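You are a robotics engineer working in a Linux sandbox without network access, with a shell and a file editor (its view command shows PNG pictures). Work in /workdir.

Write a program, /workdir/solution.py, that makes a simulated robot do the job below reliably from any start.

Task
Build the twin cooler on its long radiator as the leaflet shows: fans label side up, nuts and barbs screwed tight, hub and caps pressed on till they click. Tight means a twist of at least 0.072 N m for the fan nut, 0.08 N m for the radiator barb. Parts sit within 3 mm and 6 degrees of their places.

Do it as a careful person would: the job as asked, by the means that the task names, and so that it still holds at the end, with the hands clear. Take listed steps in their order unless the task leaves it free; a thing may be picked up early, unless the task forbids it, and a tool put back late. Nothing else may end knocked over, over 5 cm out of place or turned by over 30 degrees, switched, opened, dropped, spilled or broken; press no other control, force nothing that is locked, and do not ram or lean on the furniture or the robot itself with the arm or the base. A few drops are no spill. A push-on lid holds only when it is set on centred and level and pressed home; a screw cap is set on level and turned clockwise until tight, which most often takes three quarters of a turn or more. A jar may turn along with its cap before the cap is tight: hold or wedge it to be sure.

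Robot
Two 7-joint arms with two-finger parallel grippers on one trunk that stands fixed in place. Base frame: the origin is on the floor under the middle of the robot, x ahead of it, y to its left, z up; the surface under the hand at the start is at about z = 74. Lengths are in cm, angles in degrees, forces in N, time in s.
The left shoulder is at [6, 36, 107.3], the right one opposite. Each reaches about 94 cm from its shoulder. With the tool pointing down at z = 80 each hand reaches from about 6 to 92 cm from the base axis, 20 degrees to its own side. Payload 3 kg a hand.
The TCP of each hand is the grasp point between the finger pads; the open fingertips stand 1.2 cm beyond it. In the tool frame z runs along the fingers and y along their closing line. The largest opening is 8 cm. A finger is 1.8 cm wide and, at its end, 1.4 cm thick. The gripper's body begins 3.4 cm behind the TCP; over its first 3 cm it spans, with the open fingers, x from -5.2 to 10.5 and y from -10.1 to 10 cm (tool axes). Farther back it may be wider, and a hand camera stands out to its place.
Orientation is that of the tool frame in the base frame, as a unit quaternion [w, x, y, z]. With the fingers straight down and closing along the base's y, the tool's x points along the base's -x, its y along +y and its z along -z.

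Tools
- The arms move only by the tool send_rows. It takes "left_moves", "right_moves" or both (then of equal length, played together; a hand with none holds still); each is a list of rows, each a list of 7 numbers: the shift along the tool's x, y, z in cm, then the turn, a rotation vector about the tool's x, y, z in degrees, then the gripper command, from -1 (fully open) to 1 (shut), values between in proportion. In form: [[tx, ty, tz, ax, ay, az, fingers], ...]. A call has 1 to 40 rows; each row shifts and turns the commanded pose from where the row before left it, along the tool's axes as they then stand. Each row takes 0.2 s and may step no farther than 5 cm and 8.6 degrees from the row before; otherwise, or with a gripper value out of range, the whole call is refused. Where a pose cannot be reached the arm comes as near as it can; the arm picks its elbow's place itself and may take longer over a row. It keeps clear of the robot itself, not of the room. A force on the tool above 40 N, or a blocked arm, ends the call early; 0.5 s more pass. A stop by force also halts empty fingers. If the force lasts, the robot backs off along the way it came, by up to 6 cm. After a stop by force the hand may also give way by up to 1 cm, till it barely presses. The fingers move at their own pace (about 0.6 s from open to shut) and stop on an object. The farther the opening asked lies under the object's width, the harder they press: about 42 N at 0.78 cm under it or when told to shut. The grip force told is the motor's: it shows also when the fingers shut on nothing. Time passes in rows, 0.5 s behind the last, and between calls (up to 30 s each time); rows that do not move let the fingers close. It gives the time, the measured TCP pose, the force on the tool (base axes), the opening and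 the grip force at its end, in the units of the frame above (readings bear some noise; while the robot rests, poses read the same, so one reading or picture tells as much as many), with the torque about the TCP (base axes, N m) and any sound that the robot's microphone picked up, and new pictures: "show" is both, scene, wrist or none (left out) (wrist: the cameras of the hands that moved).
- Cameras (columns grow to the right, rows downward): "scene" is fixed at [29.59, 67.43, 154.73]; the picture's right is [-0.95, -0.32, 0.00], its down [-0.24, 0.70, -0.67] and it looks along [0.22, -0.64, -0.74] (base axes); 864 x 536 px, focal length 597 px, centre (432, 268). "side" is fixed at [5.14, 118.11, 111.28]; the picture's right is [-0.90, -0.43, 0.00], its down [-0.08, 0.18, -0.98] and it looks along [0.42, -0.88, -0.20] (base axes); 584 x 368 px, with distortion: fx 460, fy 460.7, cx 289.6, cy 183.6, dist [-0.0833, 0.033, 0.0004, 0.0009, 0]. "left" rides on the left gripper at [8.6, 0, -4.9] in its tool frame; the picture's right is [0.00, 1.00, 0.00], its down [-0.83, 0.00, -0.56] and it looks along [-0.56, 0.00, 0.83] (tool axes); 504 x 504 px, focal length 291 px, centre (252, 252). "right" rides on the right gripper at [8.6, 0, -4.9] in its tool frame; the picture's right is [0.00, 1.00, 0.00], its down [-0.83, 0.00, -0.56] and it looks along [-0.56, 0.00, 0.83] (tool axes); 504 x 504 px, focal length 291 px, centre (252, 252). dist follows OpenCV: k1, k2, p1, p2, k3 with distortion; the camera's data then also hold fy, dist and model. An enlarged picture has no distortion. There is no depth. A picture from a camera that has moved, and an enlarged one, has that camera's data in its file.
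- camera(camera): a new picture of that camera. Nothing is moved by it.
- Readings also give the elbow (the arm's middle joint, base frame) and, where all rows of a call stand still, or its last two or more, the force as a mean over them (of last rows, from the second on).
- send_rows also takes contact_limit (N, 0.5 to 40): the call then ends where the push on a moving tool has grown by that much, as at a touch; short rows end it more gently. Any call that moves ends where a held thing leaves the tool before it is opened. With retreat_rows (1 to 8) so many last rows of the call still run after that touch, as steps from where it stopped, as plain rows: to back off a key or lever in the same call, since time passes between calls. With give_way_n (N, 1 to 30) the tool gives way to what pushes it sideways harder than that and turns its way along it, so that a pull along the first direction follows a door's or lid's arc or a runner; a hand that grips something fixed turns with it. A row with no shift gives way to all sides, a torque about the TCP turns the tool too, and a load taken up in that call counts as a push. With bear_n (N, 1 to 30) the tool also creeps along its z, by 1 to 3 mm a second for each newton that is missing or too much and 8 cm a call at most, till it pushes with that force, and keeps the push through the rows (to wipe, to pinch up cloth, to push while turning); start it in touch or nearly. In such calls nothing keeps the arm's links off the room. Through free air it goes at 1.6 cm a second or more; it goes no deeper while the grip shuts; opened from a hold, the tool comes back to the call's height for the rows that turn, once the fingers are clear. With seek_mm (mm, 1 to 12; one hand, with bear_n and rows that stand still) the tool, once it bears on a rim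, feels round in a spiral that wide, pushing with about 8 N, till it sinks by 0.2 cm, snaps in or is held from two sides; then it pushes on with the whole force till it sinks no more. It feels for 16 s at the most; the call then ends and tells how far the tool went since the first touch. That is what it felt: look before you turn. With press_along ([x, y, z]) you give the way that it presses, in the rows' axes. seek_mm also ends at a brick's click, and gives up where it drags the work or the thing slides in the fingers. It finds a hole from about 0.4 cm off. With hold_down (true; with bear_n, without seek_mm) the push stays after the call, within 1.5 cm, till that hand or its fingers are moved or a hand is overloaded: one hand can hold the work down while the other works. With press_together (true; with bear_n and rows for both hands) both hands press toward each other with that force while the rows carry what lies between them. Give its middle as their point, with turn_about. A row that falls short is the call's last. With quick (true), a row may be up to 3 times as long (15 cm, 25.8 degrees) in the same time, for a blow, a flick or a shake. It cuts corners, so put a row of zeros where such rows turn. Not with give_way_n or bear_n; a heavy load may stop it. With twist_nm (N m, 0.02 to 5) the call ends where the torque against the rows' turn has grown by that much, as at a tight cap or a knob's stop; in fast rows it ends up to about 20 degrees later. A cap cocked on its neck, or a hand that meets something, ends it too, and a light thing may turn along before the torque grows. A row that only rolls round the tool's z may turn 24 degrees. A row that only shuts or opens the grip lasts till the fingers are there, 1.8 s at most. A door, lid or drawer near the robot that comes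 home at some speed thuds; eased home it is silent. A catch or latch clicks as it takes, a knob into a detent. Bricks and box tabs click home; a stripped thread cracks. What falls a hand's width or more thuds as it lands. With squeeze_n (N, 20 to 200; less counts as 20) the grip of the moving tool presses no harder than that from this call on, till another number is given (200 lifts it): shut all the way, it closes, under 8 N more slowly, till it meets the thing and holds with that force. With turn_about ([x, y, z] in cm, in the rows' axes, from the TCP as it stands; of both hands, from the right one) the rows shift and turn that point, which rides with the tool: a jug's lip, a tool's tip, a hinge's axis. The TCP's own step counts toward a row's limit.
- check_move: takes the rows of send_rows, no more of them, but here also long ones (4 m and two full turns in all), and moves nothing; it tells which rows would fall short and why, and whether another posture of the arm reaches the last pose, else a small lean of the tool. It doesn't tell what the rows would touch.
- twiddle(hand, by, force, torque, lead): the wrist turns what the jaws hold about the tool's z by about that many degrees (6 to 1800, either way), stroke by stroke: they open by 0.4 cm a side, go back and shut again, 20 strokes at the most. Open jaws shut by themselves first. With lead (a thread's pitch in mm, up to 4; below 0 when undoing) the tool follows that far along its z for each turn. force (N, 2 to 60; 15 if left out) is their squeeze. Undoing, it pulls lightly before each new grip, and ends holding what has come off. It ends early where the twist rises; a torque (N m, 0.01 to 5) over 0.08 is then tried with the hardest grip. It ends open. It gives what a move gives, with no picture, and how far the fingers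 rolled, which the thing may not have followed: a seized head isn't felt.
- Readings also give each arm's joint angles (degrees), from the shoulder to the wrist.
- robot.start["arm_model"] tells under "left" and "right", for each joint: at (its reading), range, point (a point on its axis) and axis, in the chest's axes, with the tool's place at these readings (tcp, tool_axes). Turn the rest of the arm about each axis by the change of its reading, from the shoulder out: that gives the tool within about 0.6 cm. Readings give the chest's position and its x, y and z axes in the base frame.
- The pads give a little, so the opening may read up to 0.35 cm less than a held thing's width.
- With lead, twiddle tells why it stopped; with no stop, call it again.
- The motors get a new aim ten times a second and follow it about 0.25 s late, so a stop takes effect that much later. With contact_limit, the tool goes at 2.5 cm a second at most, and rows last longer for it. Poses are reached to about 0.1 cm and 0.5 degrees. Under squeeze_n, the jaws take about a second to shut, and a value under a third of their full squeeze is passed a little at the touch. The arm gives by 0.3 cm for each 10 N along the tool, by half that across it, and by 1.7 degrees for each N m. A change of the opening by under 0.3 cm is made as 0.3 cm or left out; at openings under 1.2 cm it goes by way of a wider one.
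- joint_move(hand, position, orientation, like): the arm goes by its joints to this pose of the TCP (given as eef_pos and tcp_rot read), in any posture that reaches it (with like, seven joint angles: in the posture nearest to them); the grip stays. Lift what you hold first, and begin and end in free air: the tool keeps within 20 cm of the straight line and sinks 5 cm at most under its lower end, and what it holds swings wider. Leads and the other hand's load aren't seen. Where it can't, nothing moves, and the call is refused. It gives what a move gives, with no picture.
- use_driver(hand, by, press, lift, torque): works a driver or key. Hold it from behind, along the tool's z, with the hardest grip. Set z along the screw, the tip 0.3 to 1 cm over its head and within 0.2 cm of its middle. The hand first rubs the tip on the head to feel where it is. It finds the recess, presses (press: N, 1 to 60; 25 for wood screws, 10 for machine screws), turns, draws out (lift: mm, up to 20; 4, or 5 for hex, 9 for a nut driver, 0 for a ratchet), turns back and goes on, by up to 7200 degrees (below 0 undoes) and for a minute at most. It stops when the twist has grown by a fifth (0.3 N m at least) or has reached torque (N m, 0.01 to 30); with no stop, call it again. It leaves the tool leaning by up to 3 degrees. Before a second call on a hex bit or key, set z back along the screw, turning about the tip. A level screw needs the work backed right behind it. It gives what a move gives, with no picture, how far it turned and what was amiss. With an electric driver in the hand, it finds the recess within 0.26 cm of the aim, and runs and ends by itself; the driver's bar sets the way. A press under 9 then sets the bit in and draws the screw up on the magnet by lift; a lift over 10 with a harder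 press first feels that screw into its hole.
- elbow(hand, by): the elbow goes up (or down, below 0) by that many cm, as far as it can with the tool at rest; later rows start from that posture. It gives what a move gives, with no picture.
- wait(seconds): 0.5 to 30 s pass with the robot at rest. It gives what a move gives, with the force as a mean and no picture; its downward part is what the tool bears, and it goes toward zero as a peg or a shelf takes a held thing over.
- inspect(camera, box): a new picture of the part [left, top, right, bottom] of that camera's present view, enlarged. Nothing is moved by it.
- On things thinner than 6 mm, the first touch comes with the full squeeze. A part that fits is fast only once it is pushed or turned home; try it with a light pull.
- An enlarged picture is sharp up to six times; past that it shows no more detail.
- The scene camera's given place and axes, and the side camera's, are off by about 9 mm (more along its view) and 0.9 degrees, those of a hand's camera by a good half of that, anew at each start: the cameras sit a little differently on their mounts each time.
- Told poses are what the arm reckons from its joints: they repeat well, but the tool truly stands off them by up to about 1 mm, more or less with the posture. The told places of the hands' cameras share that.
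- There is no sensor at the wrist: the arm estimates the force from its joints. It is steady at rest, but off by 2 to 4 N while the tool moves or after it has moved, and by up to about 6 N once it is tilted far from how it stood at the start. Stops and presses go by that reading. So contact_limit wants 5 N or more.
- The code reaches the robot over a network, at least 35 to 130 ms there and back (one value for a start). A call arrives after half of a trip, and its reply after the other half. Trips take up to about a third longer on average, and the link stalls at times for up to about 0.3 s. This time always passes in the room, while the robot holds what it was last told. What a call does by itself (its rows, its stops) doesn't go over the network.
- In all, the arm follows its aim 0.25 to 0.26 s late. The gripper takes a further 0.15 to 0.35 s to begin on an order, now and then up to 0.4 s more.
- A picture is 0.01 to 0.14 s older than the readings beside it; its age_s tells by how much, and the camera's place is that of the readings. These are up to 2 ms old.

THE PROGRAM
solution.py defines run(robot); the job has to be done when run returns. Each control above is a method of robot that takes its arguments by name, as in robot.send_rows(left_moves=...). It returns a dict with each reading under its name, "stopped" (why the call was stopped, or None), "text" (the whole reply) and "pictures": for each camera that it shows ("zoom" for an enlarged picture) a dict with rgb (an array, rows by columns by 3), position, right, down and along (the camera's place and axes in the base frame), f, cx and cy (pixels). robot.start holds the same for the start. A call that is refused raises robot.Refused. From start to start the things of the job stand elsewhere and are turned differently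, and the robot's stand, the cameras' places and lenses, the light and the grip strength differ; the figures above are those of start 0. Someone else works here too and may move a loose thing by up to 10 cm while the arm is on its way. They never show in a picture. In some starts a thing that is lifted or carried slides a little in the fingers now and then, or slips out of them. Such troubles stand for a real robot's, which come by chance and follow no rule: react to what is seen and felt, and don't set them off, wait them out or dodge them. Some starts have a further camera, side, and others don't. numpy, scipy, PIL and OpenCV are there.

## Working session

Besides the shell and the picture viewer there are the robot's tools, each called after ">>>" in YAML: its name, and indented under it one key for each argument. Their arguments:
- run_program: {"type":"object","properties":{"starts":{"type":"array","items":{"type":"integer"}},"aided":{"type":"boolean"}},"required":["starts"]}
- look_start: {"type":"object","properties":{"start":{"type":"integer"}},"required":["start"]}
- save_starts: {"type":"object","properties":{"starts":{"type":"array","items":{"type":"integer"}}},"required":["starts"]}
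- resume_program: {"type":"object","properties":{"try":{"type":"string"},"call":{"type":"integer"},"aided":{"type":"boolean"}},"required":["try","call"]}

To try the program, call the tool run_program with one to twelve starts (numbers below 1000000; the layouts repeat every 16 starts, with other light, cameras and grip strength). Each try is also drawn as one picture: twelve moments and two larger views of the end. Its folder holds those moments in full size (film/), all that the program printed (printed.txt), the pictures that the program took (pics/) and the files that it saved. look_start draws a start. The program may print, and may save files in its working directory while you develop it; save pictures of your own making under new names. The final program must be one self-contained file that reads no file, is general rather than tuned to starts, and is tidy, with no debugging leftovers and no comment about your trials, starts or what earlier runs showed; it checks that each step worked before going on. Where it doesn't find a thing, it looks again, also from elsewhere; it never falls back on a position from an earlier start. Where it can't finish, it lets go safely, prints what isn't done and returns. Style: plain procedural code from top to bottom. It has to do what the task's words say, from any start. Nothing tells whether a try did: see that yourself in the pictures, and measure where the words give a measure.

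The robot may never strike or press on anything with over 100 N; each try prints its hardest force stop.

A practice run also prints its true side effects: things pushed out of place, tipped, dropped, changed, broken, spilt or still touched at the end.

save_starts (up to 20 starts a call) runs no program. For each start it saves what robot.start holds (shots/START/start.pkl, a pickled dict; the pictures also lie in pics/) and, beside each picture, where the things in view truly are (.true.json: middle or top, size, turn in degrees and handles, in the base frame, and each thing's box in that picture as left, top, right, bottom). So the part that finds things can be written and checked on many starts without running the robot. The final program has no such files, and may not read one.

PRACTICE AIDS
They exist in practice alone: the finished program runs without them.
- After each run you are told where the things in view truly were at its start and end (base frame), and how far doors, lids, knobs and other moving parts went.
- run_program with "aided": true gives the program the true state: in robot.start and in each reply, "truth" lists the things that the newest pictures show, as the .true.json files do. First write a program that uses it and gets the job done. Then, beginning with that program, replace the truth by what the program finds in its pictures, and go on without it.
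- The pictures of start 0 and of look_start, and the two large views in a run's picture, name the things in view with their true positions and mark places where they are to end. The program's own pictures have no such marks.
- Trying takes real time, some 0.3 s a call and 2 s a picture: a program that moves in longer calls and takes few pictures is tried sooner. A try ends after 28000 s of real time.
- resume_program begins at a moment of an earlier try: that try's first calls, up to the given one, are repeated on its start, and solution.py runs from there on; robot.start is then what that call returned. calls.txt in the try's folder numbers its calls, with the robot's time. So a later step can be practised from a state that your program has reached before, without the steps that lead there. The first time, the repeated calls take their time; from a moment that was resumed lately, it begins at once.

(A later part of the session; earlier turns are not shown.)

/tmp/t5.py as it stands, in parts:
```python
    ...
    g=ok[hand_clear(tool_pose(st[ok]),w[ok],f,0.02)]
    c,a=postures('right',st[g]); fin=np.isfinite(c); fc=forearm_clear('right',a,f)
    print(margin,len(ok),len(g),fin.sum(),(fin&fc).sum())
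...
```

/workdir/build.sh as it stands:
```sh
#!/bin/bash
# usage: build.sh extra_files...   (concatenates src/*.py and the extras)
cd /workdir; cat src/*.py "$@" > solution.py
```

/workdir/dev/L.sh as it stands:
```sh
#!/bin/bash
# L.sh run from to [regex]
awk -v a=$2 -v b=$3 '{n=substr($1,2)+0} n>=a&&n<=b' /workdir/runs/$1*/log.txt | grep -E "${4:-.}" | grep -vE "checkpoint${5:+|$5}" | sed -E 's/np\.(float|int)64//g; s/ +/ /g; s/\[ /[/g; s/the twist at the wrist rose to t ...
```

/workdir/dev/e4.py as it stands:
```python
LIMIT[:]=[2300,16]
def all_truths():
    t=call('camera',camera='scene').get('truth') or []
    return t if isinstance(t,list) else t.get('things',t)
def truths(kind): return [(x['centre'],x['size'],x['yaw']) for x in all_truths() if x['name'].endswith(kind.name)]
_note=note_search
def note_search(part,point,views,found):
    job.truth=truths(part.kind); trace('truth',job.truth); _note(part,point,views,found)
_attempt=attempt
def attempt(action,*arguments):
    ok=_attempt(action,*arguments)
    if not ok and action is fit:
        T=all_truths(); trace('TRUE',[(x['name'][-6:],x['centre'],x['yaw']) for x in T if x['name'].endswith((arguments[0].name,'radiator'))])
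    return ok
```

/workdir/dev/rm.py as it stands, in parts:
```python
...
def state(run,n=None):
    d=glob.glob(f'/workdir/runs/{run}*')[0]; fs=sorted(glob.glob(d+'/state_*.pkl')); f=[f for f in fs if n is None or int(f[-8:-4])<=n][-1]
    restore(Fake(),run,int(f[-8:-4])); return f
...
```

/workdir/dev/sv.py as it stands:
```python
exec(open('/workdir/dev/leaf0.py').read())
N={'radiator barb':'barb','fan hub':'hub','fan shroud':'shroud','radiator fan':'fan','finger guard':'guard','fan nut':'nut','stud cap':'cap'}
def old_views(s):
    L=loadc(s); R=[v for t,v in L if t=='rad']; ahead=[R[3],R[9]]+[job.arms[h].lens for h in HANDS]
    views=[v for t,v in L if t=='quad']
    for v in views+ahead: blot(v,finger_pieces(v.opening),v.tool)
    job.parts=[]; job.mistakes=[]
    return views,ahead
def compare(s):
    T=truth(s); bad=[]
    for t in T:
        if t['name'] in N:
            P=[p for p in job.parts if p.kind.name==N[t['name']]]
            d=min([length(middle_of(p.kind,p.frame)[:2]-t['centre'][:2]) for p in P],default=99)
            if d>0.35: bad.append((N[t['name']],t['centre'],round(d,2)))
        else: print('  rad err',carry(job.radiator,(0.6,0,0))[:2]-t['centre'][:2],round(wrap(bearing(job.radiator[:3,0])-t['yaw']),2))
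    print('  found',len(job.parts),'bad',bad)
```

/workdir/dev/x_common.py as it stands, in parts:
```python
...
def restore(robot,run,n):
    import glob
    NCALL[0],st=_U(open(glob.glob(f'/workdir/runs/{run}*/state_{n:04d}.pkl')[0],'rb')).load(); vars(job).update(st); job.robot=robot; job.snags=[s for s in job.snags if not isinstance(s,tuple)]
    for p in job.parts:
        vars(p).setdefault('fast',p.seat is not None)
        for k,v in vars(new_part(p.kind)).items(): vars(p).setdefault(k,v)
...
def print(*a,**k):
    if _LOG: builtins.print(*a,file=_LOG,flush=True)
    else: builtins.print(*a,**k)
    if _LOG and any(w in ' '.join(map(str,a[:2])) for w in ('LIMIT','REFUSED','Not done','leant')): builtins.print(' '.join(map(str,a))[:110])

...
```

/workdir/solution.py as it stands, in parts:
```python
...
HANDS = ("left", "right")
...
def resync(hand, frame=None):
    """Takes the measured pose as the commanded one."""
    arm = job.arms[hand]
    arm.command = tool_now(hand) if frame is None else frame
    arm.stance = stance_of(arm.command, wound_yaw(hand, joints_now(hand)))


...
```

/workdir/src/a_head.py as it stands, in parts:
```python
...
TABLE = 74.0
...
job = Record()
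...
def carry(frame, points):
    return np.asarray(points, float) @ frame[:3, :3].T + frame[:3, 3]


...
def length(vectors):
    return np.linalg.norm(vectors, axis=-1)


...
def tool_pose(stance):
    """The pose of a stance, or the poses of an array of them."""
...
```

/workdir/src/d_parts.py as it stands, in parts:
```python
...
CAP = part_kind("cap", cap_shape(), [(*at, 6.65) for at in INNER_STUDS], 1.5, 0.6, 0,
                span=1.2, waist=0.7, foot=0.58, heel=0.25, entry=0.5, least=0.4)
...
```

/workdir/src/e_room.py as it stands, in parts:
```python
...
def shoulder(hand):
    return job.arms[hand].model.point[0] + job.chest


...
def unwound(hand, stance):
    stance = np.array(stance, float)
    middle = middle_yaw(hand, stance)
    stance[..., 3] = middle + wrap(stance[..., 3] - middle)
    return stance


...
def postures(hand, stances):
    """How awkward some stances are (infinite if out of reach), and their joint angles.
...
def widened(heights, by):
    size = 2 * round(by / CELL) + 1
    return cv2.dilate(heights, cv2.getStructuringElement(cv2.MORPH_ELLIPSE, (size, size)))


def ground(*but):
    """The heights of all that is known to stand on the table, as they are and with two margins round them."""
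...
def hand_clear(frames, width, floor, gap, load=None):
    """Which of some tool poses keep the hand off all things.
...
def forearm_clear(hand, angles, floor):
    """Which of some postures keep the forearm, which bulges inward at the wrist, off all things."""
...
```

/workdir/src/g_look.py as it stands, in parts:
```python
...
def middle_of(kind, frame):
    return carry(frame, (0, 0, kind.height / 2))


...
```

```bash
cd /workdir; sed -i "s/    c,a=postures/    if not len(g): print(margin,len(ok),'none'); continue\n    c,a=postures/; s/<84\]/<86]/" /tmp/t5.py; python3 /tmp/t5.py
```

```text
0.8 129582 none
0.4 129582 5 0 0
   short 20.03 [ 90.424 -25.657  75.432 -94.197  47.898  -0.731] [-0.151  0.     1.082] [-3. 92.  0. 36. 48. 83. 85.]
   short 22.83 [ 90.845 -25.129  75.74   92.578 -31.373  -4.788] [0.417 0.467 1.046] [   1.   92.    0.   36.   32.   76. -100.]
   short 23.23 [ 90.414 -25.155  75.619  94.374 -31.196  -3.64 ] [0.366 0.    0.979] [   1.   92.    0.   36.   32.   79. -101.]
0.0 129582 8 0 0
   short 17.19 [ 90.397 -25.202  75.637  91.058 -25.906  -3.961] [0.237 0.    1.046] [  2.  88.   0.  36.  27.  72. -98.]
   short 20.03 [ 90.424 -25.657  75.432 -94.197  47.898  -0.731] [-0.151  0.     1.082] [-3. 92.  0. 36. 48. 83. 85.]
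   short 20.79 [ 90.456 -25.251  75.645  78.301 -31.253   2.784] [0.298 0.    1.05 ] [  1.  91.   0.  36.  33.  72. -86.]
```

```bash
cd /workdir; cat > /tmp/t5.py <<'EOF'
exec(open('/workdir/dev/rm.py').read())
state('024_start141',400)
p=[p for p in job.parts if p.kind is CAP and p.frame[0,3]>85][0]; job.parts=[p]; floor=ground(p); kind,frame=CAP,p.frame
dice=np.random.default_rng(0); count=100000; mid=middle_of(kind,frame)
st=dice.uniform((0,0,0,0,-50,-12),(0,0,0,360,60,12),(count,6)); spots=dice.uniform((-0.8,-3.0,0.3),(0.8,3.0,1.1),(count,3)); spots[::2,1]=0; st[::3,5]=0
turns=tool_pose(st)[:,:3,:3]; st[:,:3]=mid-(turns@spots[...,None])[...,0]
w=np.ptp(turns[:,:,1]@carry(frame,kind.hull).T,axis=1)+0.8+2*np.abs(spots[:,1]); st=unwound('right',st)
tips=np.array([(x,y,z) for x,z in ((0.93,1.0),(0.75,1.22),(-0.93,1.0),(-0.75,1.22)) for y in (-1,1)])
low=((tips*np.stack([np.ones(count),w/2+1.45,np.ones(count)],1)[:,None])@turns[:,2,:,None])[...,0].min(1)+st[:,2]
st[:,2]+=np.maximum(0,TABLE+0.08-low); loc=((mid-st[:,:3])[:,None]@turns)[:,0]
ok=np.flatnonzero((w<=8)&(np.abs(loc[:,0])<0.8)&(loc[:,2]<1.12)); fr=tool_pose(st[ok])
wrist=fr[:,:3,3]-21*fr[:,:3,2]; ok=ok[length(wrist-shoulder('right'))<84]
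for margin in (0.8,0.4,0.0):
    f=Record(bare=floor.bare,near=floor.near,wide=widened(floor.bare,margin) if margin else floor.bare)
    g=ok[hand_clear(tool_pose(st[ok]),w[ok],f,0.02)]
    if not len(g): print(margin,len(ok),'none'); continue
    c,a=postures('right',st[g]); fin=np.isfinite(c); fc=forearm_clear('right',a,f)
    print(margin,len(ok),len(g),fin.sum(),(fin&fc).sum())
    for i in np.flatnonzero(fin&fc)[np.argsort(c[fin&fc])][:6]: print('  ',st[g[i]],loc[g[i]],w[g[i]].round(1),a[i].round(),c[i].round(1))
    d=length(st[g,:3]-21*tool_pose(st[g])[:,:3,2]-shoulder('right'))
    for i in np.argsort(d)[:4]: print('   near',d[i].round(2),st[g[i]],loc[g[i]],a[i].round(),c[i])
EOF
python3 /tmp/t5.py
```

```text
0.8 16605 3 0 0
   near 83.24 [  92.628  -26.117   75.446 -110.368   49.083    0.   ] [-0.424 -2.432  0.81 ] [-1. 92.  0. 36. 52. 64. 89.] inf
   near 83.42 [ 87.718 -25.788  75.51   93.612 -28.617   0.   ] [-0.138 -2.793  1.118] [   1.   84.    0.   36.   30.   74. -102.] inf
   near 83.78 [ 88.464 -25.293  75.613  92.417 -33.64   -1.259] [ 0.379 -1.991  1.023] [   0.   88.    0.   36.   35.   75. -102.] inf
0.4 16605 10 0 0
   near 82.71 [  90.392  -25.253   75.835 -103.794   51.821    0.   ] [-0.786 -0.     1.007] [-2. 92.  0. 36. 56. 68. 80.] inf
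   near 83.05 [  92.478  -26.378   75.469 -110.796   45.717    0.   ] [-0.197 -2.386  1.049] [-1. 92.  0. 36. 49. 63. 90.] inf
   near 83.24 [  92.628  -26.117   75.446 -110.368   49.083    0.   ] [-0.424 -2.432  0.81 ] [-1. 92.  0. 36. 52. 64. 89.] inf
   near 83.42 [ 87.718 -25.788  75.51   93.612 -28.617   0.   ] [-0.138 -2.793  1.118] [   1.   84.    0.   36.   30.   74. -102.] inf
0.0 16605 26 0 0
   near 79.78 [  91.087  -25.849   75.528 -118.002   49.185    0.   ] [-0.382 -0.968  0.985] [ 1. 88.  0. 36. 58. 51. 85.] inf
   near 80.17 [  90.289  -25.414   75.645 -117.      47.141   -3.98 ] [-0.44   0.022  1.072] [ 1. 88.  0. 36. 55. 55. 90.] inf
   near 82.13 [ 90.279 -25.54   75.525  72.17  -32.213   0.279] [-0.022 -0.003  1.113] [  2.  83.   0.  36.  35.  59. -87.] inf
   near 82.71 [  90.392  -25.253   75.835 -103.794   51.821    0.   ] [-0.786 -0.     1.007] [-2. 92.  0. 36. 56. 68. 80.] inf
```

```bash
cd /workdir; cat dev/e5.py; cat dev/e3.py | head -30; ls runs/024_start139/state_* | tr '\n' ' ' | sed 's/runs.024_start139.state_//g'; sed -n '714,720p' runs/024_start139/calls.txt; wc -l runs/025_start139/calls.txt
```

```text
def run(robot):
    print(robot.start['text'][:1500])
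    for c in ('right','scene'):
        cv2.imwrite(f'x_{c}.png',robot.camera(camera=c)['pictures'][c]['rgb'][...,::-1])
LIMIT[:]=[470,14]
dice=np.random.default_rng(START)
PLATES=START%2==0
S={k.name:(k,sk,se) for k,sk,se in STEPS}
def fake_fit(hand,way):
    put_down(hand,[]); return True
if PLATES: STEPS=[(S[n][0],S[n][1],[S[n][2][START//2%2]]) for n in ('shroud','fan','guard')]
elif START%4==1: STEPS=[S['hub'],(NUT,fake_fit,S['nut'][2][:1]),(CAP,fake_fit,S['cap'][2][:1])]
else: STEPS=[(CAP,fake_fit,S['cap'][2][:1]),(BARB,S['barb'][1],S['barb'][2][:1]),S['hub']]
DROPS={'shroud':1,'fan':1,'guard':1,'hub':1,'barb':1,'nut':1,'cap':1}
_swing=swing
def truths(kind):
    t=call('camera',camera='scene').get('truth') or []; items=t if isinstance(t,list) else t.get('things',t)
    return [(x['centre'],x['size'],x['yaw']) for x in items if x['name'].endswith(kind.name)]
def swing(hand,angles,stance=None):
    import sys
    arm=job.arms[hand]
    if arm.held is not None and stance is not None and DROPS[arm.held.kind.name]>0 and (sys._getframe(3).f_code.co_name=='approach' or dice.random()<0.3):
        DROPS[arm.held.kind.name]-=1
        f=dice.uniform(0.45,0.95); now=joints_now(hand)
        _swing(hand,now+f*(angles-now))
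        set_fingers(hand,min(8,arm.held_width+1.5)); set_fingers(hand,0)
        trace('DROP',arm.held.kind.name,tool_now(hand)[:3,3],truths(arm.held.kind))
        check_hold(hand)
    return _swing(hand,angles,stance)
_line_up=line_up; OFF=[1]
def line_up(hand,seat,height):
    st=_line_up(hand,seat,height)
    k=job.arms[hand].held.kind
    if k in (HUB,BARB) and OFF[0]:
0000.pkl 0063.pkl 0186.pkl 0275.pkl 0370.pkl 0414.pkl 0460.pkl 0504.pkl 0553.pkl 0602.pkl 0650.pkl 0720.pkl 0746.pkl 0764.pkl 0782.pkl 0830.pkl 0869.pkl 0908.pkl 0947.pkl 0986.pkl 1025.pkl 1064.pkl 714 1133.7 s twiddle
715 1137.2 s send_rows
716 1138.8 s twiddle
717 1140.0 s send_rows
718 1140.7 s send_rows
719 1140.8 s camera
720 1141.6 s send_rows
63 runs/025_start139/calls.txt
```

```bash
cd /workdir; cat > dev/res.py <<'EOF'
def wake(robot):
    restore(robot,*RESUME); job.reading=robot.start
    for h in HANDS: resync(h)
    PREP()
PREP=lambda:None
EOF
echo "RESUME=('024_start139',720)" > /tmp/r.py; ./build.sh dev/x_common.py dev/e4.py dev/res.py /tmp/r.py; python3 -m pyflakes solution.py 2>/dev/null | head; python3 -c "import ast;ast.parse(open('/workdir/solution.py').read())"
```

```text
(no output)
```

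>>> resume_program:
  try: "024_start139"
  call: 720
  aided: true

```text
start 139: the program ran to its end; ended at 2553 s after 652 calls; force stops 0; side effects: none; picture: runs/026_start139/film.png
truly, at the start (base frame, cm): long radiator middle [64.6, -2.4, 77.7], turned -93.0 degrees; fan shroud middle [48.8, 6.2, 74.5], turned 5.0 degrees; radiator fan middle [64.1, 21.7, 75.2], turned -83.0 degrees; finger guard middle [48.2, 21.5, 74.7], turned -79.0 degrees; fan shroud middle [49.8, -11.5, 74.5], turned -86.0 degrees; radiator fan middle [67.1, -27.7, 75.2], turned -86.0 degrees; finger guard middle [50.8, -28.3, 74.7], turned 159.0 degrees; radiator barb middle [56.6, -40.3, 75.4], turned -147.0 degrees; radiator barb middle [81.3, -40.7, 75.0], turned 28.0 degrees; fan hub middle [77.0, 13.3, 74.8], turned 3.0 degrees; fan nut middle [44.1, 32.1, 74.8], turned 93.0 degrees; fan nut middle [74.3, 20.3, 74.8], turned -179.0 degrees; fan nut middle [72.8, 38.4, 74.8], turned 15.0 degrees; fan nut middle [75.6, 27.6, 74.8], turned -150.0 degrees; stud cap middle [60.7, -50.0, 74.6], turned -58.0 degrees; stud cap middle [52.2, -40.6, 75.0], turned 94.0 degrees
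truly, at the end (base frame, cm): long radiator middle [64.4, -3.0, 77.7], turned -91.0 degrees; fan shroud middle [64.6, 3.6, 77.5], turned 179.0 degrees; radiator fan middle [64.6, 3.6, 79.2], turned 178.0 degrees; finger guard middle [64.6, 3.6, 81.2], turned -91.0 degrees; fan shroud middle [64.3, -8.4, 77.5], turned -91.0 degrees; radiator fan middle [64.3, -8.3, 79.2], turned -1.0 degrees; finger guard middle [64.2, -8.4, 81.2], turned -1.0 degrees; radiator barb middle [66.7, -16.8, 78.7], turned -156.0 degrees; radiator barb middle [61.5, -16.7, 78.7], turned 78.0 degrees; fan hub middle [64.8, 11.1, 78.0], turned 88.0 degrees; fan nut middle [69.4, -13.7, 81.5], turned 98.0 degrees; fan nut middle [58.9, -13.5, 81.5], turned 60.0 degrees; fan nut middle [59.5, 9.0, 81.5], turned -13.0 degrees; fan nut middle [70.0, 8.7, 81.5], turned 159.0 degrees; stud cap middle [69.7, -3.2, 81.5], turned 150.0 degrees; stud cap middle [69.7, -1.7, 81.5], turned -83.0 degrees
```

```bash
cd /workdir; W=170 dev/L.sh 026_start139 0 3000 "SETBACK|radiator|set on|sought|pressed|fitted|refind|way |plan|NOT ARR|HARD|REFUS" | head -60; W=150 dev/L.sh 026_start139 0 775 twiddle
```

```text
[729] radiator 3 0.62 0.49 [0.35 -0.34 0.02 -0.15 0.42 1.10] 73.98
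[729] SETBACK the nut is on a seat already
[733] refind [0.42 0.42 0.42 0.42 0.42 0.42] [-0.00 0.14 -0.01 0.28 -0.19 0.17]
[740] radiator 3 0.60 0.49 [-0.02 -0.12 0.04 -0.28 0.12 -0.17] 74.01
[762] plan nut [('left', 0), ('right', 0)] left ('left', 'fit', 0, (-1.0))
[780] radiator 5 0.58 0.47 [0.02 -0.01 -0.05 -0.06 -0.07 0.03] 73.95
[780] way left [69.93 8.85 82.38 -22.89 -0.26 0.03] 200 0.0
[787] radiator 5 0.59 0.46 [0.00 0.00 0.00 -0.07 -0.01 0.03] 73.96
[789] set on nut 0.44 False [0.9, -1.7, -0.1]
[830] plan nut [('right', 0), ('left', 0)] left ('left', 'fit', 0, (-1.0))
[849] radiator 5 0.5 0.45 [0.06 0.08 -0.06 0.45 -0.13 0.48] 73.89
[849] way left [58.74 -13.31 82.45 -46.71 -0.02 -0.22] 190 0.45
[855] radiator 4 0.49 0.45 [-0.05 -0.05 0.05 -0.06 0.13 -0.13] 73.95
[857] set on nut 0.43 False [1.9, -1.1, -0.3]
[898] plan nut [('right', 0)] left ('left', 'shift', (2), (8.99))
[926] plan nut [('right', 0)] right ('right', 'turn', (1), (5.03))
[955] plan nut [('right', 0)] right ('right', 'fit', 0, (-0.11))
[974] radiator 5 0.59 0.46 [-0.03 0.13 0.14 0.55 -0.04 -0.39] 74.09
[974] way right [69.31 -13.62 82.31 125.79 -0.08 0.42] 210 0.00
[981] radiator 5 0.58 0.47 [0.02 -0.05 -0.06 -0.43 -0.06 0.06] 74.03
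[983] set on nut 0.38 False [-0.8, -1.4, -0.2]
[1025] plan cap [('left', 0), ('right', 0)] right ('right', 'turn', (1), (5.08))
[1053] plan cap [('left', 0), ('right', 0)] right ('right', 'fit', 0, (-0.51))
[1071] radiator 4 0.74 0.39 [0.08 -0.03 -0.04 -0.08 -0.01 0.25] 73.98
[1071] way right [59.14 -1.29 82.45 111.02 -0.88 -0.07] 60 0.01
[1077] radiator 4 0.71 0.37 [-0.03 0.02 0.01 0.08 0.10 -0.03] 73.99
[1079] set on cap 0.07 True [-0.5, -1.9, -2.7]
[1079] pressed True 0.07 [-0.5, -1.9, -2.7]
[1079] pressed True 0.07 [-0.5, -1.9, -2.7]
[1079] pressed True 0.07 [-0.5, -1.9, -2.7]
[1089] plan cap [('right', 0), ('left', 0)] right ('right', 'shift', (2), (8.55))
[1116] plan cap [('right', 0), ('left', 0)] right ('right', 'turn', (1), (3.84))
[1145] plan cap [('right', 0), ('left', 0)] right ('right', 'fit', 0, (0.04))
[1164] radiator 5 0.74 0.40 [-0.00 -0.02 -0.00 -0.27 0.01 0.02] 73.99
[1164] way right [69.64 -1.67 82.44 52.25 -0.62 -0.23] 0 0.00
[1170] radiator 4 0.74 0.41 [0.03 0.04 -0.01 0.13 0.00 0.00] 73.97
[1172] set on cap 0.08 True [-0.3, 0.7, 0.2]
[1172] pressed True 0.08 [-0.3, 0.7, 0.2]
[1172] pressed True 0.08 [-0.3, 0.7, 0.2]
[1172] pressed True 0.08 [-0.3, 0.7, 0.2]
[1183] plan cap [('left', 0), ('right', 0)] right ('right', 'turn', (1), (4.26))
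[1211] plan cap [('left', 0), ('right', 0)] right ('right', 'fit', 0, (-0.38))
[1230] radiator 5 0.57 0.40 [0.01 -0.04 0.06 -0.23 0.08 0.22] 74.03
[1230] way right [59.14 -2.91 82.43 89.60 -0.75 -0.18] 10 0.06
[1237] radiator 5 0.63 0.37 [0.01 0.04 -0.02 0.29 -0.26 -0.01] 74.01
[1239] set on cap 0.43 False [0.6, -0.5, -1.4]
[1240] pressed True 0.05 [-2.2, 0.0, -0.6]
[1240] pressed True 0.05 [-2.2, 0.0, -0.6]
[1240] pressed True 0.05 [-2.2, 0.0, -0.6]
[1252] plan cap [('right', 0), ('left', 0)] right ('right', 'turn', (1), (4.92))
[1282] plan cap [('right', 0), ('left', 0)] right ('right', 'turn', (2), (7.25))
[1311] plan cap [('right', 0), ('left', 0)] right ('right', 'turn', (1), (3.71))
[1340] plan cap [('right', 0), ('left', 0)] right ('right', 'fit', 0, (-0.72))
[1359] radiator 5 0.63 0.39 [-0.02 -0.01 0.01 -0.20 -0.04 -0.31] 74.02
[1359] way right [69.65 -3.19 82.42 74.55 -0.46 0.11] 0 0.00
[1366] radiator 5 0.67 0.37 [-0.07 0.01 -0.01 0.07 0.32 0.07] 74.00
[1368] set on cap 0.06 True [-0.3, -1.4, -2.4]
[1368] pressed True 0.06 [-0.3, -1.4, -2.4]
[1368] pressed True 0.06 [-0.3, -1.4, -2.4]
[1368] pressed True 0.06 [-0.3, -1.4, -2.4]
[749] twiddle -0.19 TQ 2 [0.07 0.00 -0.06 -52.57 0.33 0.14] 2.73
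[751] twiddle -0.20 TQ 2 [0.00 -0.01 0.06 -9.64 -0.25 -0.00] 2.73
```

```bash
cd /workdir && ls && cat build.sh && wc -l src/*.py && cat dev/e1.py dev/e4.py dev/x_common.py
```

```text
build.sh
dev
pics
runs
shots
solution.py
src
src_run024
start0
#!/bin/bash
# usage: build.sh extra_files...   (concatenates src/*.py and the extras)
cd /workdir; cat src/*.py "$@" > solution.py
    92 src/a_head.py
   155 src/b_robot.py
   244 src/c_fit.py
   173 src/d_parts.py
   315 src/e_room.py
   263 src/f_survey.py
   382 src/g_look.py
   310 src/h_handle.py
   253 src/i_fit.py
  2187 total
LIMIT[:]=[2300,10]
LIMIT[:]=[2300,16]
def all_truths():
    t=call('camera',camera='scene').get('truth') or []
    return t if isinstance(t,list) else t.get('things',t)
def truths(kind): return [(x['centre'],x['size'],x['yaw']) for x in all_truths() if x['name'].endswith(kind.name)]
_note=note_search
def note_search(part,point,views,found):
    job.truth=truths(part.kind); trace('truth',job.truth); _note(part,point,views,found)
_attempt=attempt
def attempt(action,*arguments):
    ok=_attempt(action,*arguments)
    if not ok and action is fit:
        T=all_truths(); trace('TRUE',[(x['name'][-6:],x['centre'],x['yaw']) for x in T if x['name'].endswith((arguments[0].name,'radiator'))])
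    return ok
import pickle, time, os
np.set_printoptions(precision=3, suppress=True, linewidth=170)
NCALL=[0]; NPIC=[0]
_call=call
def call(control,**a):
    NCALL[0]+=1
    r=_call(control,**a)
    if 'right_elbow' in r and getattr(job,'corner',None) is not None:
        e=r['right_elbow'][1]-job.corner[1,3]
        if e<13.0: trace('ELBOW',control,e,joints_now('right'),tool_now('right')[:3,3])
    t=[l for l in r.get('text','').split('\n') if 'leant' in l or 'crack' in l or 'passed its limit' in l]
    if t: trace('HARD',control,t[0][:120],'L',joints_now('left'),'R',joints_now('right'))
    return r
KINDS_={k.name:k for k in (RADIATOR,BARB,HUB,SHROUD,FAN,GUARD,NUT,CAP)}
class _P(pickle.Pickler):
    def persistent_id(self,o): return next((n for n,k in KINDS_.items() if o is k),None)
class _U(pickle.Unpickler):
    def persistent_load(self,n): return KINDS_[n]
def checkpoint(name,**more):
    job.more=more
    with open(f'state_{NCALL[0]:04d}.pkl','wb') as f: _P(f).dump((NCALL[0],{k:v for k,v in vars(job).items() if k!='robot'}))
    trace('checkpoint',name)
def restore(robot,run,n):
    import glob
    NCALL[0],st=_U(open(glob.glob(f'/workdir/runs/{run}*/state_{n:04d}.pkl')[0],'rb')).load(); vars(job).update(st); job.robot=robot; job.snags=[s for s in job.snags if not isinstance(s,tuple)]
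    for p in job.parts:
        vars(p).setdefault('fast',p.seat is not None)
        for k,v in vars(new_part(p.kind)).items(): vars(p).setdefault(k,v)
def keep_log(views,ahead):
    pack=lambda V:[{**{k:x for k,x in vars(v).items() if k not in('free','tones','held')},'rgb':cv2.imencode('.png',v.rgb)[1]} for v in V]
    pickle.dump((pack(views),pack(ahead),{h:a.mount for h,a in job.arms.items()}),open(f'survey_{NCALL[0]:04d}.pkl','wb'))
def six(F): return np.r_[F[:3,3],turn_of(F)]
def trace(*a,view=None,form=None,frame=None,but=None):
    print(f'[{NCALL[0]}]',*[round(float(x),3) if isinstance(x,(float,np.floating)) else x for x in a],flush=True)
    if view is not None:
        im=(255*(view.rgb/255.)**0.7).astype(np.uint8)
        if frame is not None:
            for p in outline(view,form,frame,things_in(view,but) if but is not None else fingers_in(view),spacing=8).pixels: cv2.circle(im,tuple(np.round(p*16).astype(int).tolist()),13,(0,255,0),-1,cv2.LINE_AA,4)
        cv2.putText(im,f'{NCALL[0]} {a[0]}',(3,16),0,0.6,(255,0,255),2)
        NPIC[0]+=1; cv2.imwrite(f'v{NCALL[0]:04d}_{NPIC[0]%10}{a[0]}.jpg',im[...,::-1])
def report(r,hand,*a): trace(*a,(r['stopped'] or '')[:70],'tcp',tool_now(hand)[:3,3],'F',np.array(r[hand+'_ft_force']),'w',opening(hand),[l for l in r['text'].split('\n') if 'sound' in l.lower() or 'click' in l.lower()])

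def extra(r): return [l for l in r['text'].split('\n') if not l.startswith(('left_','right_','chest'))]
START=int(os.getcwd().split('start')[-1]) if '_start' in os.getcwd() else 0
LIMIT=[2600,8]; _trace=trace; _last=[None]
def trace(*a,**k):
    if a[0]=='SETBACK': LIMIT[1]-=1
    if NCALL[0]>LIMIT[0] or LIMIT[1]<0: print('DEV LIMIT'); raise SystemExit
    _trace(*a,**k)
import builtins, atexit
_LOG=open('log.txt','a') if '_start' in os.getcwd() else None
def print(*a,**k):
    if _LOG: builtins.print(*a,file=_LOG,flush=True)
    else: builtins.print(*a,**k)
    if _LOG and any(w in ' '.join(map(str,a[:2])) for w in ('LIMIT','REFUSED','Not done','leant')): builtins.print(' '.join(map(str,a))[:110])

def note_search(part,point,views,found):
    found=sorted(found,key=lambda f:-f[0])
    trace('near',part.kind.name,point,[(round(s,2),middle_of(part.kind,f).round(1).tolist(),round(lean(f))) for s,f in found[:3]],view=views[0] if views else None,form=part.kind.form,frame=found[0][1] if found else None)
    if _LOG:
        V=[{**{k:x for k,x in vars(v).items() if k not in('free','tones','held')},'rgb':cv2.imencode('.png',v.rgb)[1]} for v in views]
        with open(f'near_{NCALL[0]:04d}.pkl','wb') as f: _P(f).dump((part,point,V,{k:v for k,v in vars(job).items() if k!='robot'}))
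```

```bash
cd /workdir && cat src/a_head.py src/b_robot.py
```

```text
"""Builds the twin cooler: barbs, hub, shrouds, fans, guards, nuts and caps, in the leaflet's order.

Lengths are in cm and angles in degrees. A pose is a 4 x 4 matrix. A stance is the tool's
(x, y, z, yaw, tilt, roll): yaw about the vertical, tilt about the closing line (camera side up if positive).
"""
from itertools import product
from types import SimpleNamespace as Record

import cv2
import numpy as np
from scipy.spatial import ConvexHull
from scipy.spatial.transform import Rotation

HANDS = ("left", "right")
TABLE = 74.0
UP = np.array([0.0, 0.0, 1.0])

job = Record()


class Setback(Exception):
    """A step did not work out."""


# ---------------------------------------------------------------- poses

def pose(point=(0, 0, 0), turn=(0, 0, 0)):
    result = np.eye(4)
    result[:3, :3] = Rotation.from_rotvec(np.radians(turn)).as_matrix()
    result[:3, 3] = point
    return result


def flat(x, y, z, yaw=0.0):
    return pose((x, y, z), (0, 0, yaw))


def inverse(frame):
    return np.linalg.inv(frame)


def carry(frame, points):
    return np.asarray(points, float) @ frame[:3, :3].T + frame[:3, 3]


def turn_of(frame):
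    return np.degrees(Rotation.from_matrix(frame[:3, :3]).as_rotvec())


def length(vectors):
    return np.linalg.norm(vectors, axis=-1)


def unit(vectors):
    return vectors / np.maximum(length(vectors), 1e-9)[..., None]


def wrap(angle, period=360.0):
    return (angle + period / 2) % period - period / 2


def bearing(vector):
    return np.degrees(np.arctan2(vector[1], vector[0]))


def heading(angle):
    return np.array([np.cos(np.radians(angle)), np.sin(np.radians(angle)), 0.0])


def lean(frame):
    """The angle between a frame's z axis and the vertical."""
    return np.degrees(np.arccos(np.clip(frame[2, 2], -1, 1)))


def tool_pose(stance):
    """The pose of a stance, or the poses of an array of them."""
    stance = np.asarray(stance, float)
    result = np.tile(np.eye(4), (*stance.shape[:-1], 1, 1))
    result[..., :3, :3] = Rotation.from_euler("ZXY", stance[..., [3, 5, 4]] + [0, 0, 180], degrees=True).as_matrix()
    result[..., :3, 3] = stance[..., :3]
    return result


def stance_of(frame, near_yaw):
    yaw = near_yaw + wrap(bearing(frame[:3, 1]) - 90 - near_yaw)
    return np.array([*frame[:3, 3], yaw, *np.degrees([np.arctan2(frame[2, 0], -frame[2, 2]), np.arcsin(frame[2, 1])])])


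def raised(stance, height):
    return np.asarray(stance, float) + [0, 0, height, 0, 0, 0]


# ---------------------------------------------------------------- arms and cameras

DRAWN_MOUNT = pose((8.58, 0, -4.84), (0, -34.21, 0)) @ pose(turn=(0, 0, 90))


def call(control, **arguments):
    reply = getattr(job.robot, control)(**arguments)
    if "left_eef_pos" in reply:
        job.reading = reply
    return reply


def tool_now(hand):
    w, x, y, z = job.reading[hand + "_tcp_rot"]
    return pose(job.reading[hand + "_eef_pos"], Rotation.from_quat([x, y, z, w]).as_rotvec(degrees=True))


def other_hand(hand):
    return HANDS[hand == HANDS[0]]


def joints_now(hand):
    return np.array(job.reading[hand + "_joint angles"])


def opening(hand):
    return min(job.reading[hand + "_width"], 8.0)


def wound_yaw(hand, angles):
    """Roughly the tool's yaw at some joint angles, whole turns included."""
    return (-1 if hand == "left" else 1) * (angles[0] + angles[2] - angles[6])


def resync(hand, frame=None):
    """Takes the measured pose as the commanded one."""
    arm = job.arms[hand]
    arm.command = tool_now(hand) if frame is None else frame
    arm.stance = stance_of(arm.command, wound_yaw(hand, joints_now(hand)))


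def between(start, end, step=4.7, turn=8.0):
    """Evenly spaced stances from start (left out) to end."""
    change = np.asarray(end, float) - start
    count = max(1, int(np.ceil(max(length(change[:3]) / step, length(change[3:]) / turn))))
    return [start + change * (i + 1) / count for i in range(count)]


def rows_through(frame, stances, fingers):
    rows = []
    for stance in stances:
        goal = tool_pose(stance)
        change = inverse(frame) @ goal
        rows.append([round(float(v), 4) for v in (*change[:3, 3], *turn_of(change), fingers)])
        frame = goal
    return rows


def move(hand, *stances, step=4.7, width=None, **options):
    """Goes through the stances in straight lines. Returns the last reply."""
    arm = job.arms[hand]
    if width is not None:
        arm.fingers = 1 - min(width, 8) / 4
    way = []
    for stance in stances:
        last = way[-1] if way else arm.stance
        way += between(last, stance, step) if length(stance - last) > 1e-6 else []
    way = way or [arm.stance]
    while way:
        part, way = way[:40], way[40:]
        reply = call("send_rows", **{hand + "_moves": rows_through(arm.command, part, arm.fingers)}, **options)
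        arm.stance, arm.command = part[-1], tool_pose(part[-1])
        if not arrive(hand, reply):
            break
    return reply


def arrive(hand, reply):
    """Notes in a reply, as "arrived", whether the hand got where it was sent."""
    miss = inverse(job.arms[hand].command) @ tool_now(hand)
    reply["arrived"] = not reply["stopped"] and length(miss[:3, 3]) < 1.2 and length(turn_of(miss)) < 4
    if not reply["arrived"]:
        if "as much as was asked" not in (reply["stopped"] or ""): trace("NOT ARRIVED", hand, six(miss), reply[hand + "_ft_force"], extra(reply))
        resync(hand)
    return reply["arrived"]


def set_fingers(hand, width, **options):
    return move(hand, job.arms[hand].stance, width=width, **options)


def view_from(hand, picture):
    axes = np.column_stack([picture["right"], picture["down"], picture["along"]])
    told = pose(picture["position"], Rotation.from_matrix(axes).as_rotvec(degrees=True))
    return Record(hand=hand, rgb=picture["rgb"], f=picture["f"], tool=told @ inverse(DRAWN_MOUNT),
                  centre=np.array([picture["cx"], picture["cy"]]) - 0.5, opening=opening(hand),
                  held=job.arms[hand].held if hand in job.arms else None)


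def camera_of(view):
    return view.tool @ job.arms[view.hand].mount


def project(view, points):
    """The pixels of points given in the base frame, and their depths."""
    local = carry(inverse(camera_of(view)), points)
    depth = np.maximum(local[..., 2], 0.1)
    return local[..., :2] / depth[..., None] * view.f + view.centre, depth


def ray(view, pixel):
    return camera_of(view)[:3, :3] @ [*((pixel - view.centre) / view.f), 1]


def on_level(view, pixel, height):
    eye, direction = camera_of(view)[:3, 3], ray(view, pixel)
    return eye + direction * (height - eye[2]) / direction[2]


def look(hand):
    return view_from(hand, call("camera", camera=hand)["pictures"][hand])


def zoom(hand, points, margin=0.5):
    """An enlarged picture of the points and a margin round them."""
    wide = job.arms[hand].lens
    wide.tool = tool_now(hand)
    pixels, depths = project(wide, points)
    size = wide.rgb.shape[0]
    low, high = np.clip(pixels.min(0), 0, size), np.clip(pixels.max(0), 0, size)
    half = int(np.clip(max(high - low) / 2 + margin * wide.f / depths.min(), size / 12, size / 2))
    u, v = np.clip((low + high) / 2, half, size - half).astype(int).tolist()
    box = [u - half, v - half, u + half, v + half]
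    return view_from(hand, call("inspect", camera=hand, box=box)["pictures"]["zoom"])


def aimed(hand, point, distance, yaw, tilt):
    """The stance from which the hand's camera looks straight at a point."""
    spot = carry(tool_pose((0, 0, 0, yaw, tilt, 0)) @ job.arms[hand].mount, (0, 0, distance))
    return np.array([*(point - spot), yaw, tilt, 0])


def wake(robot):
    job.robot, job.reading, job.arms = robot, robot.start, {}
    job.chest = np.array(robot.start["chest position"])
    job.radiator, job.corner, job.parts, job.misses, job.snags, job.stale = None, None, [], [], [], True
    job.fixtures = [([UNSEEN], np.eye(4))]
    for hand in HANDS:
        lens = view_from(hand, robot.start["pictures"][hand])
        model = Record(**{name: np.array(value) for name, value in robot.start["arm_model"][hand].items()})
        job.arms[hand] = Record(stance=np.zeros(6), fingers=-1.0, mount=DRAWN_MOUNT, lens=lens, model=model,
                                held=None, parked=False, calibrated=False)
        resync(hand, lens.tool)
```

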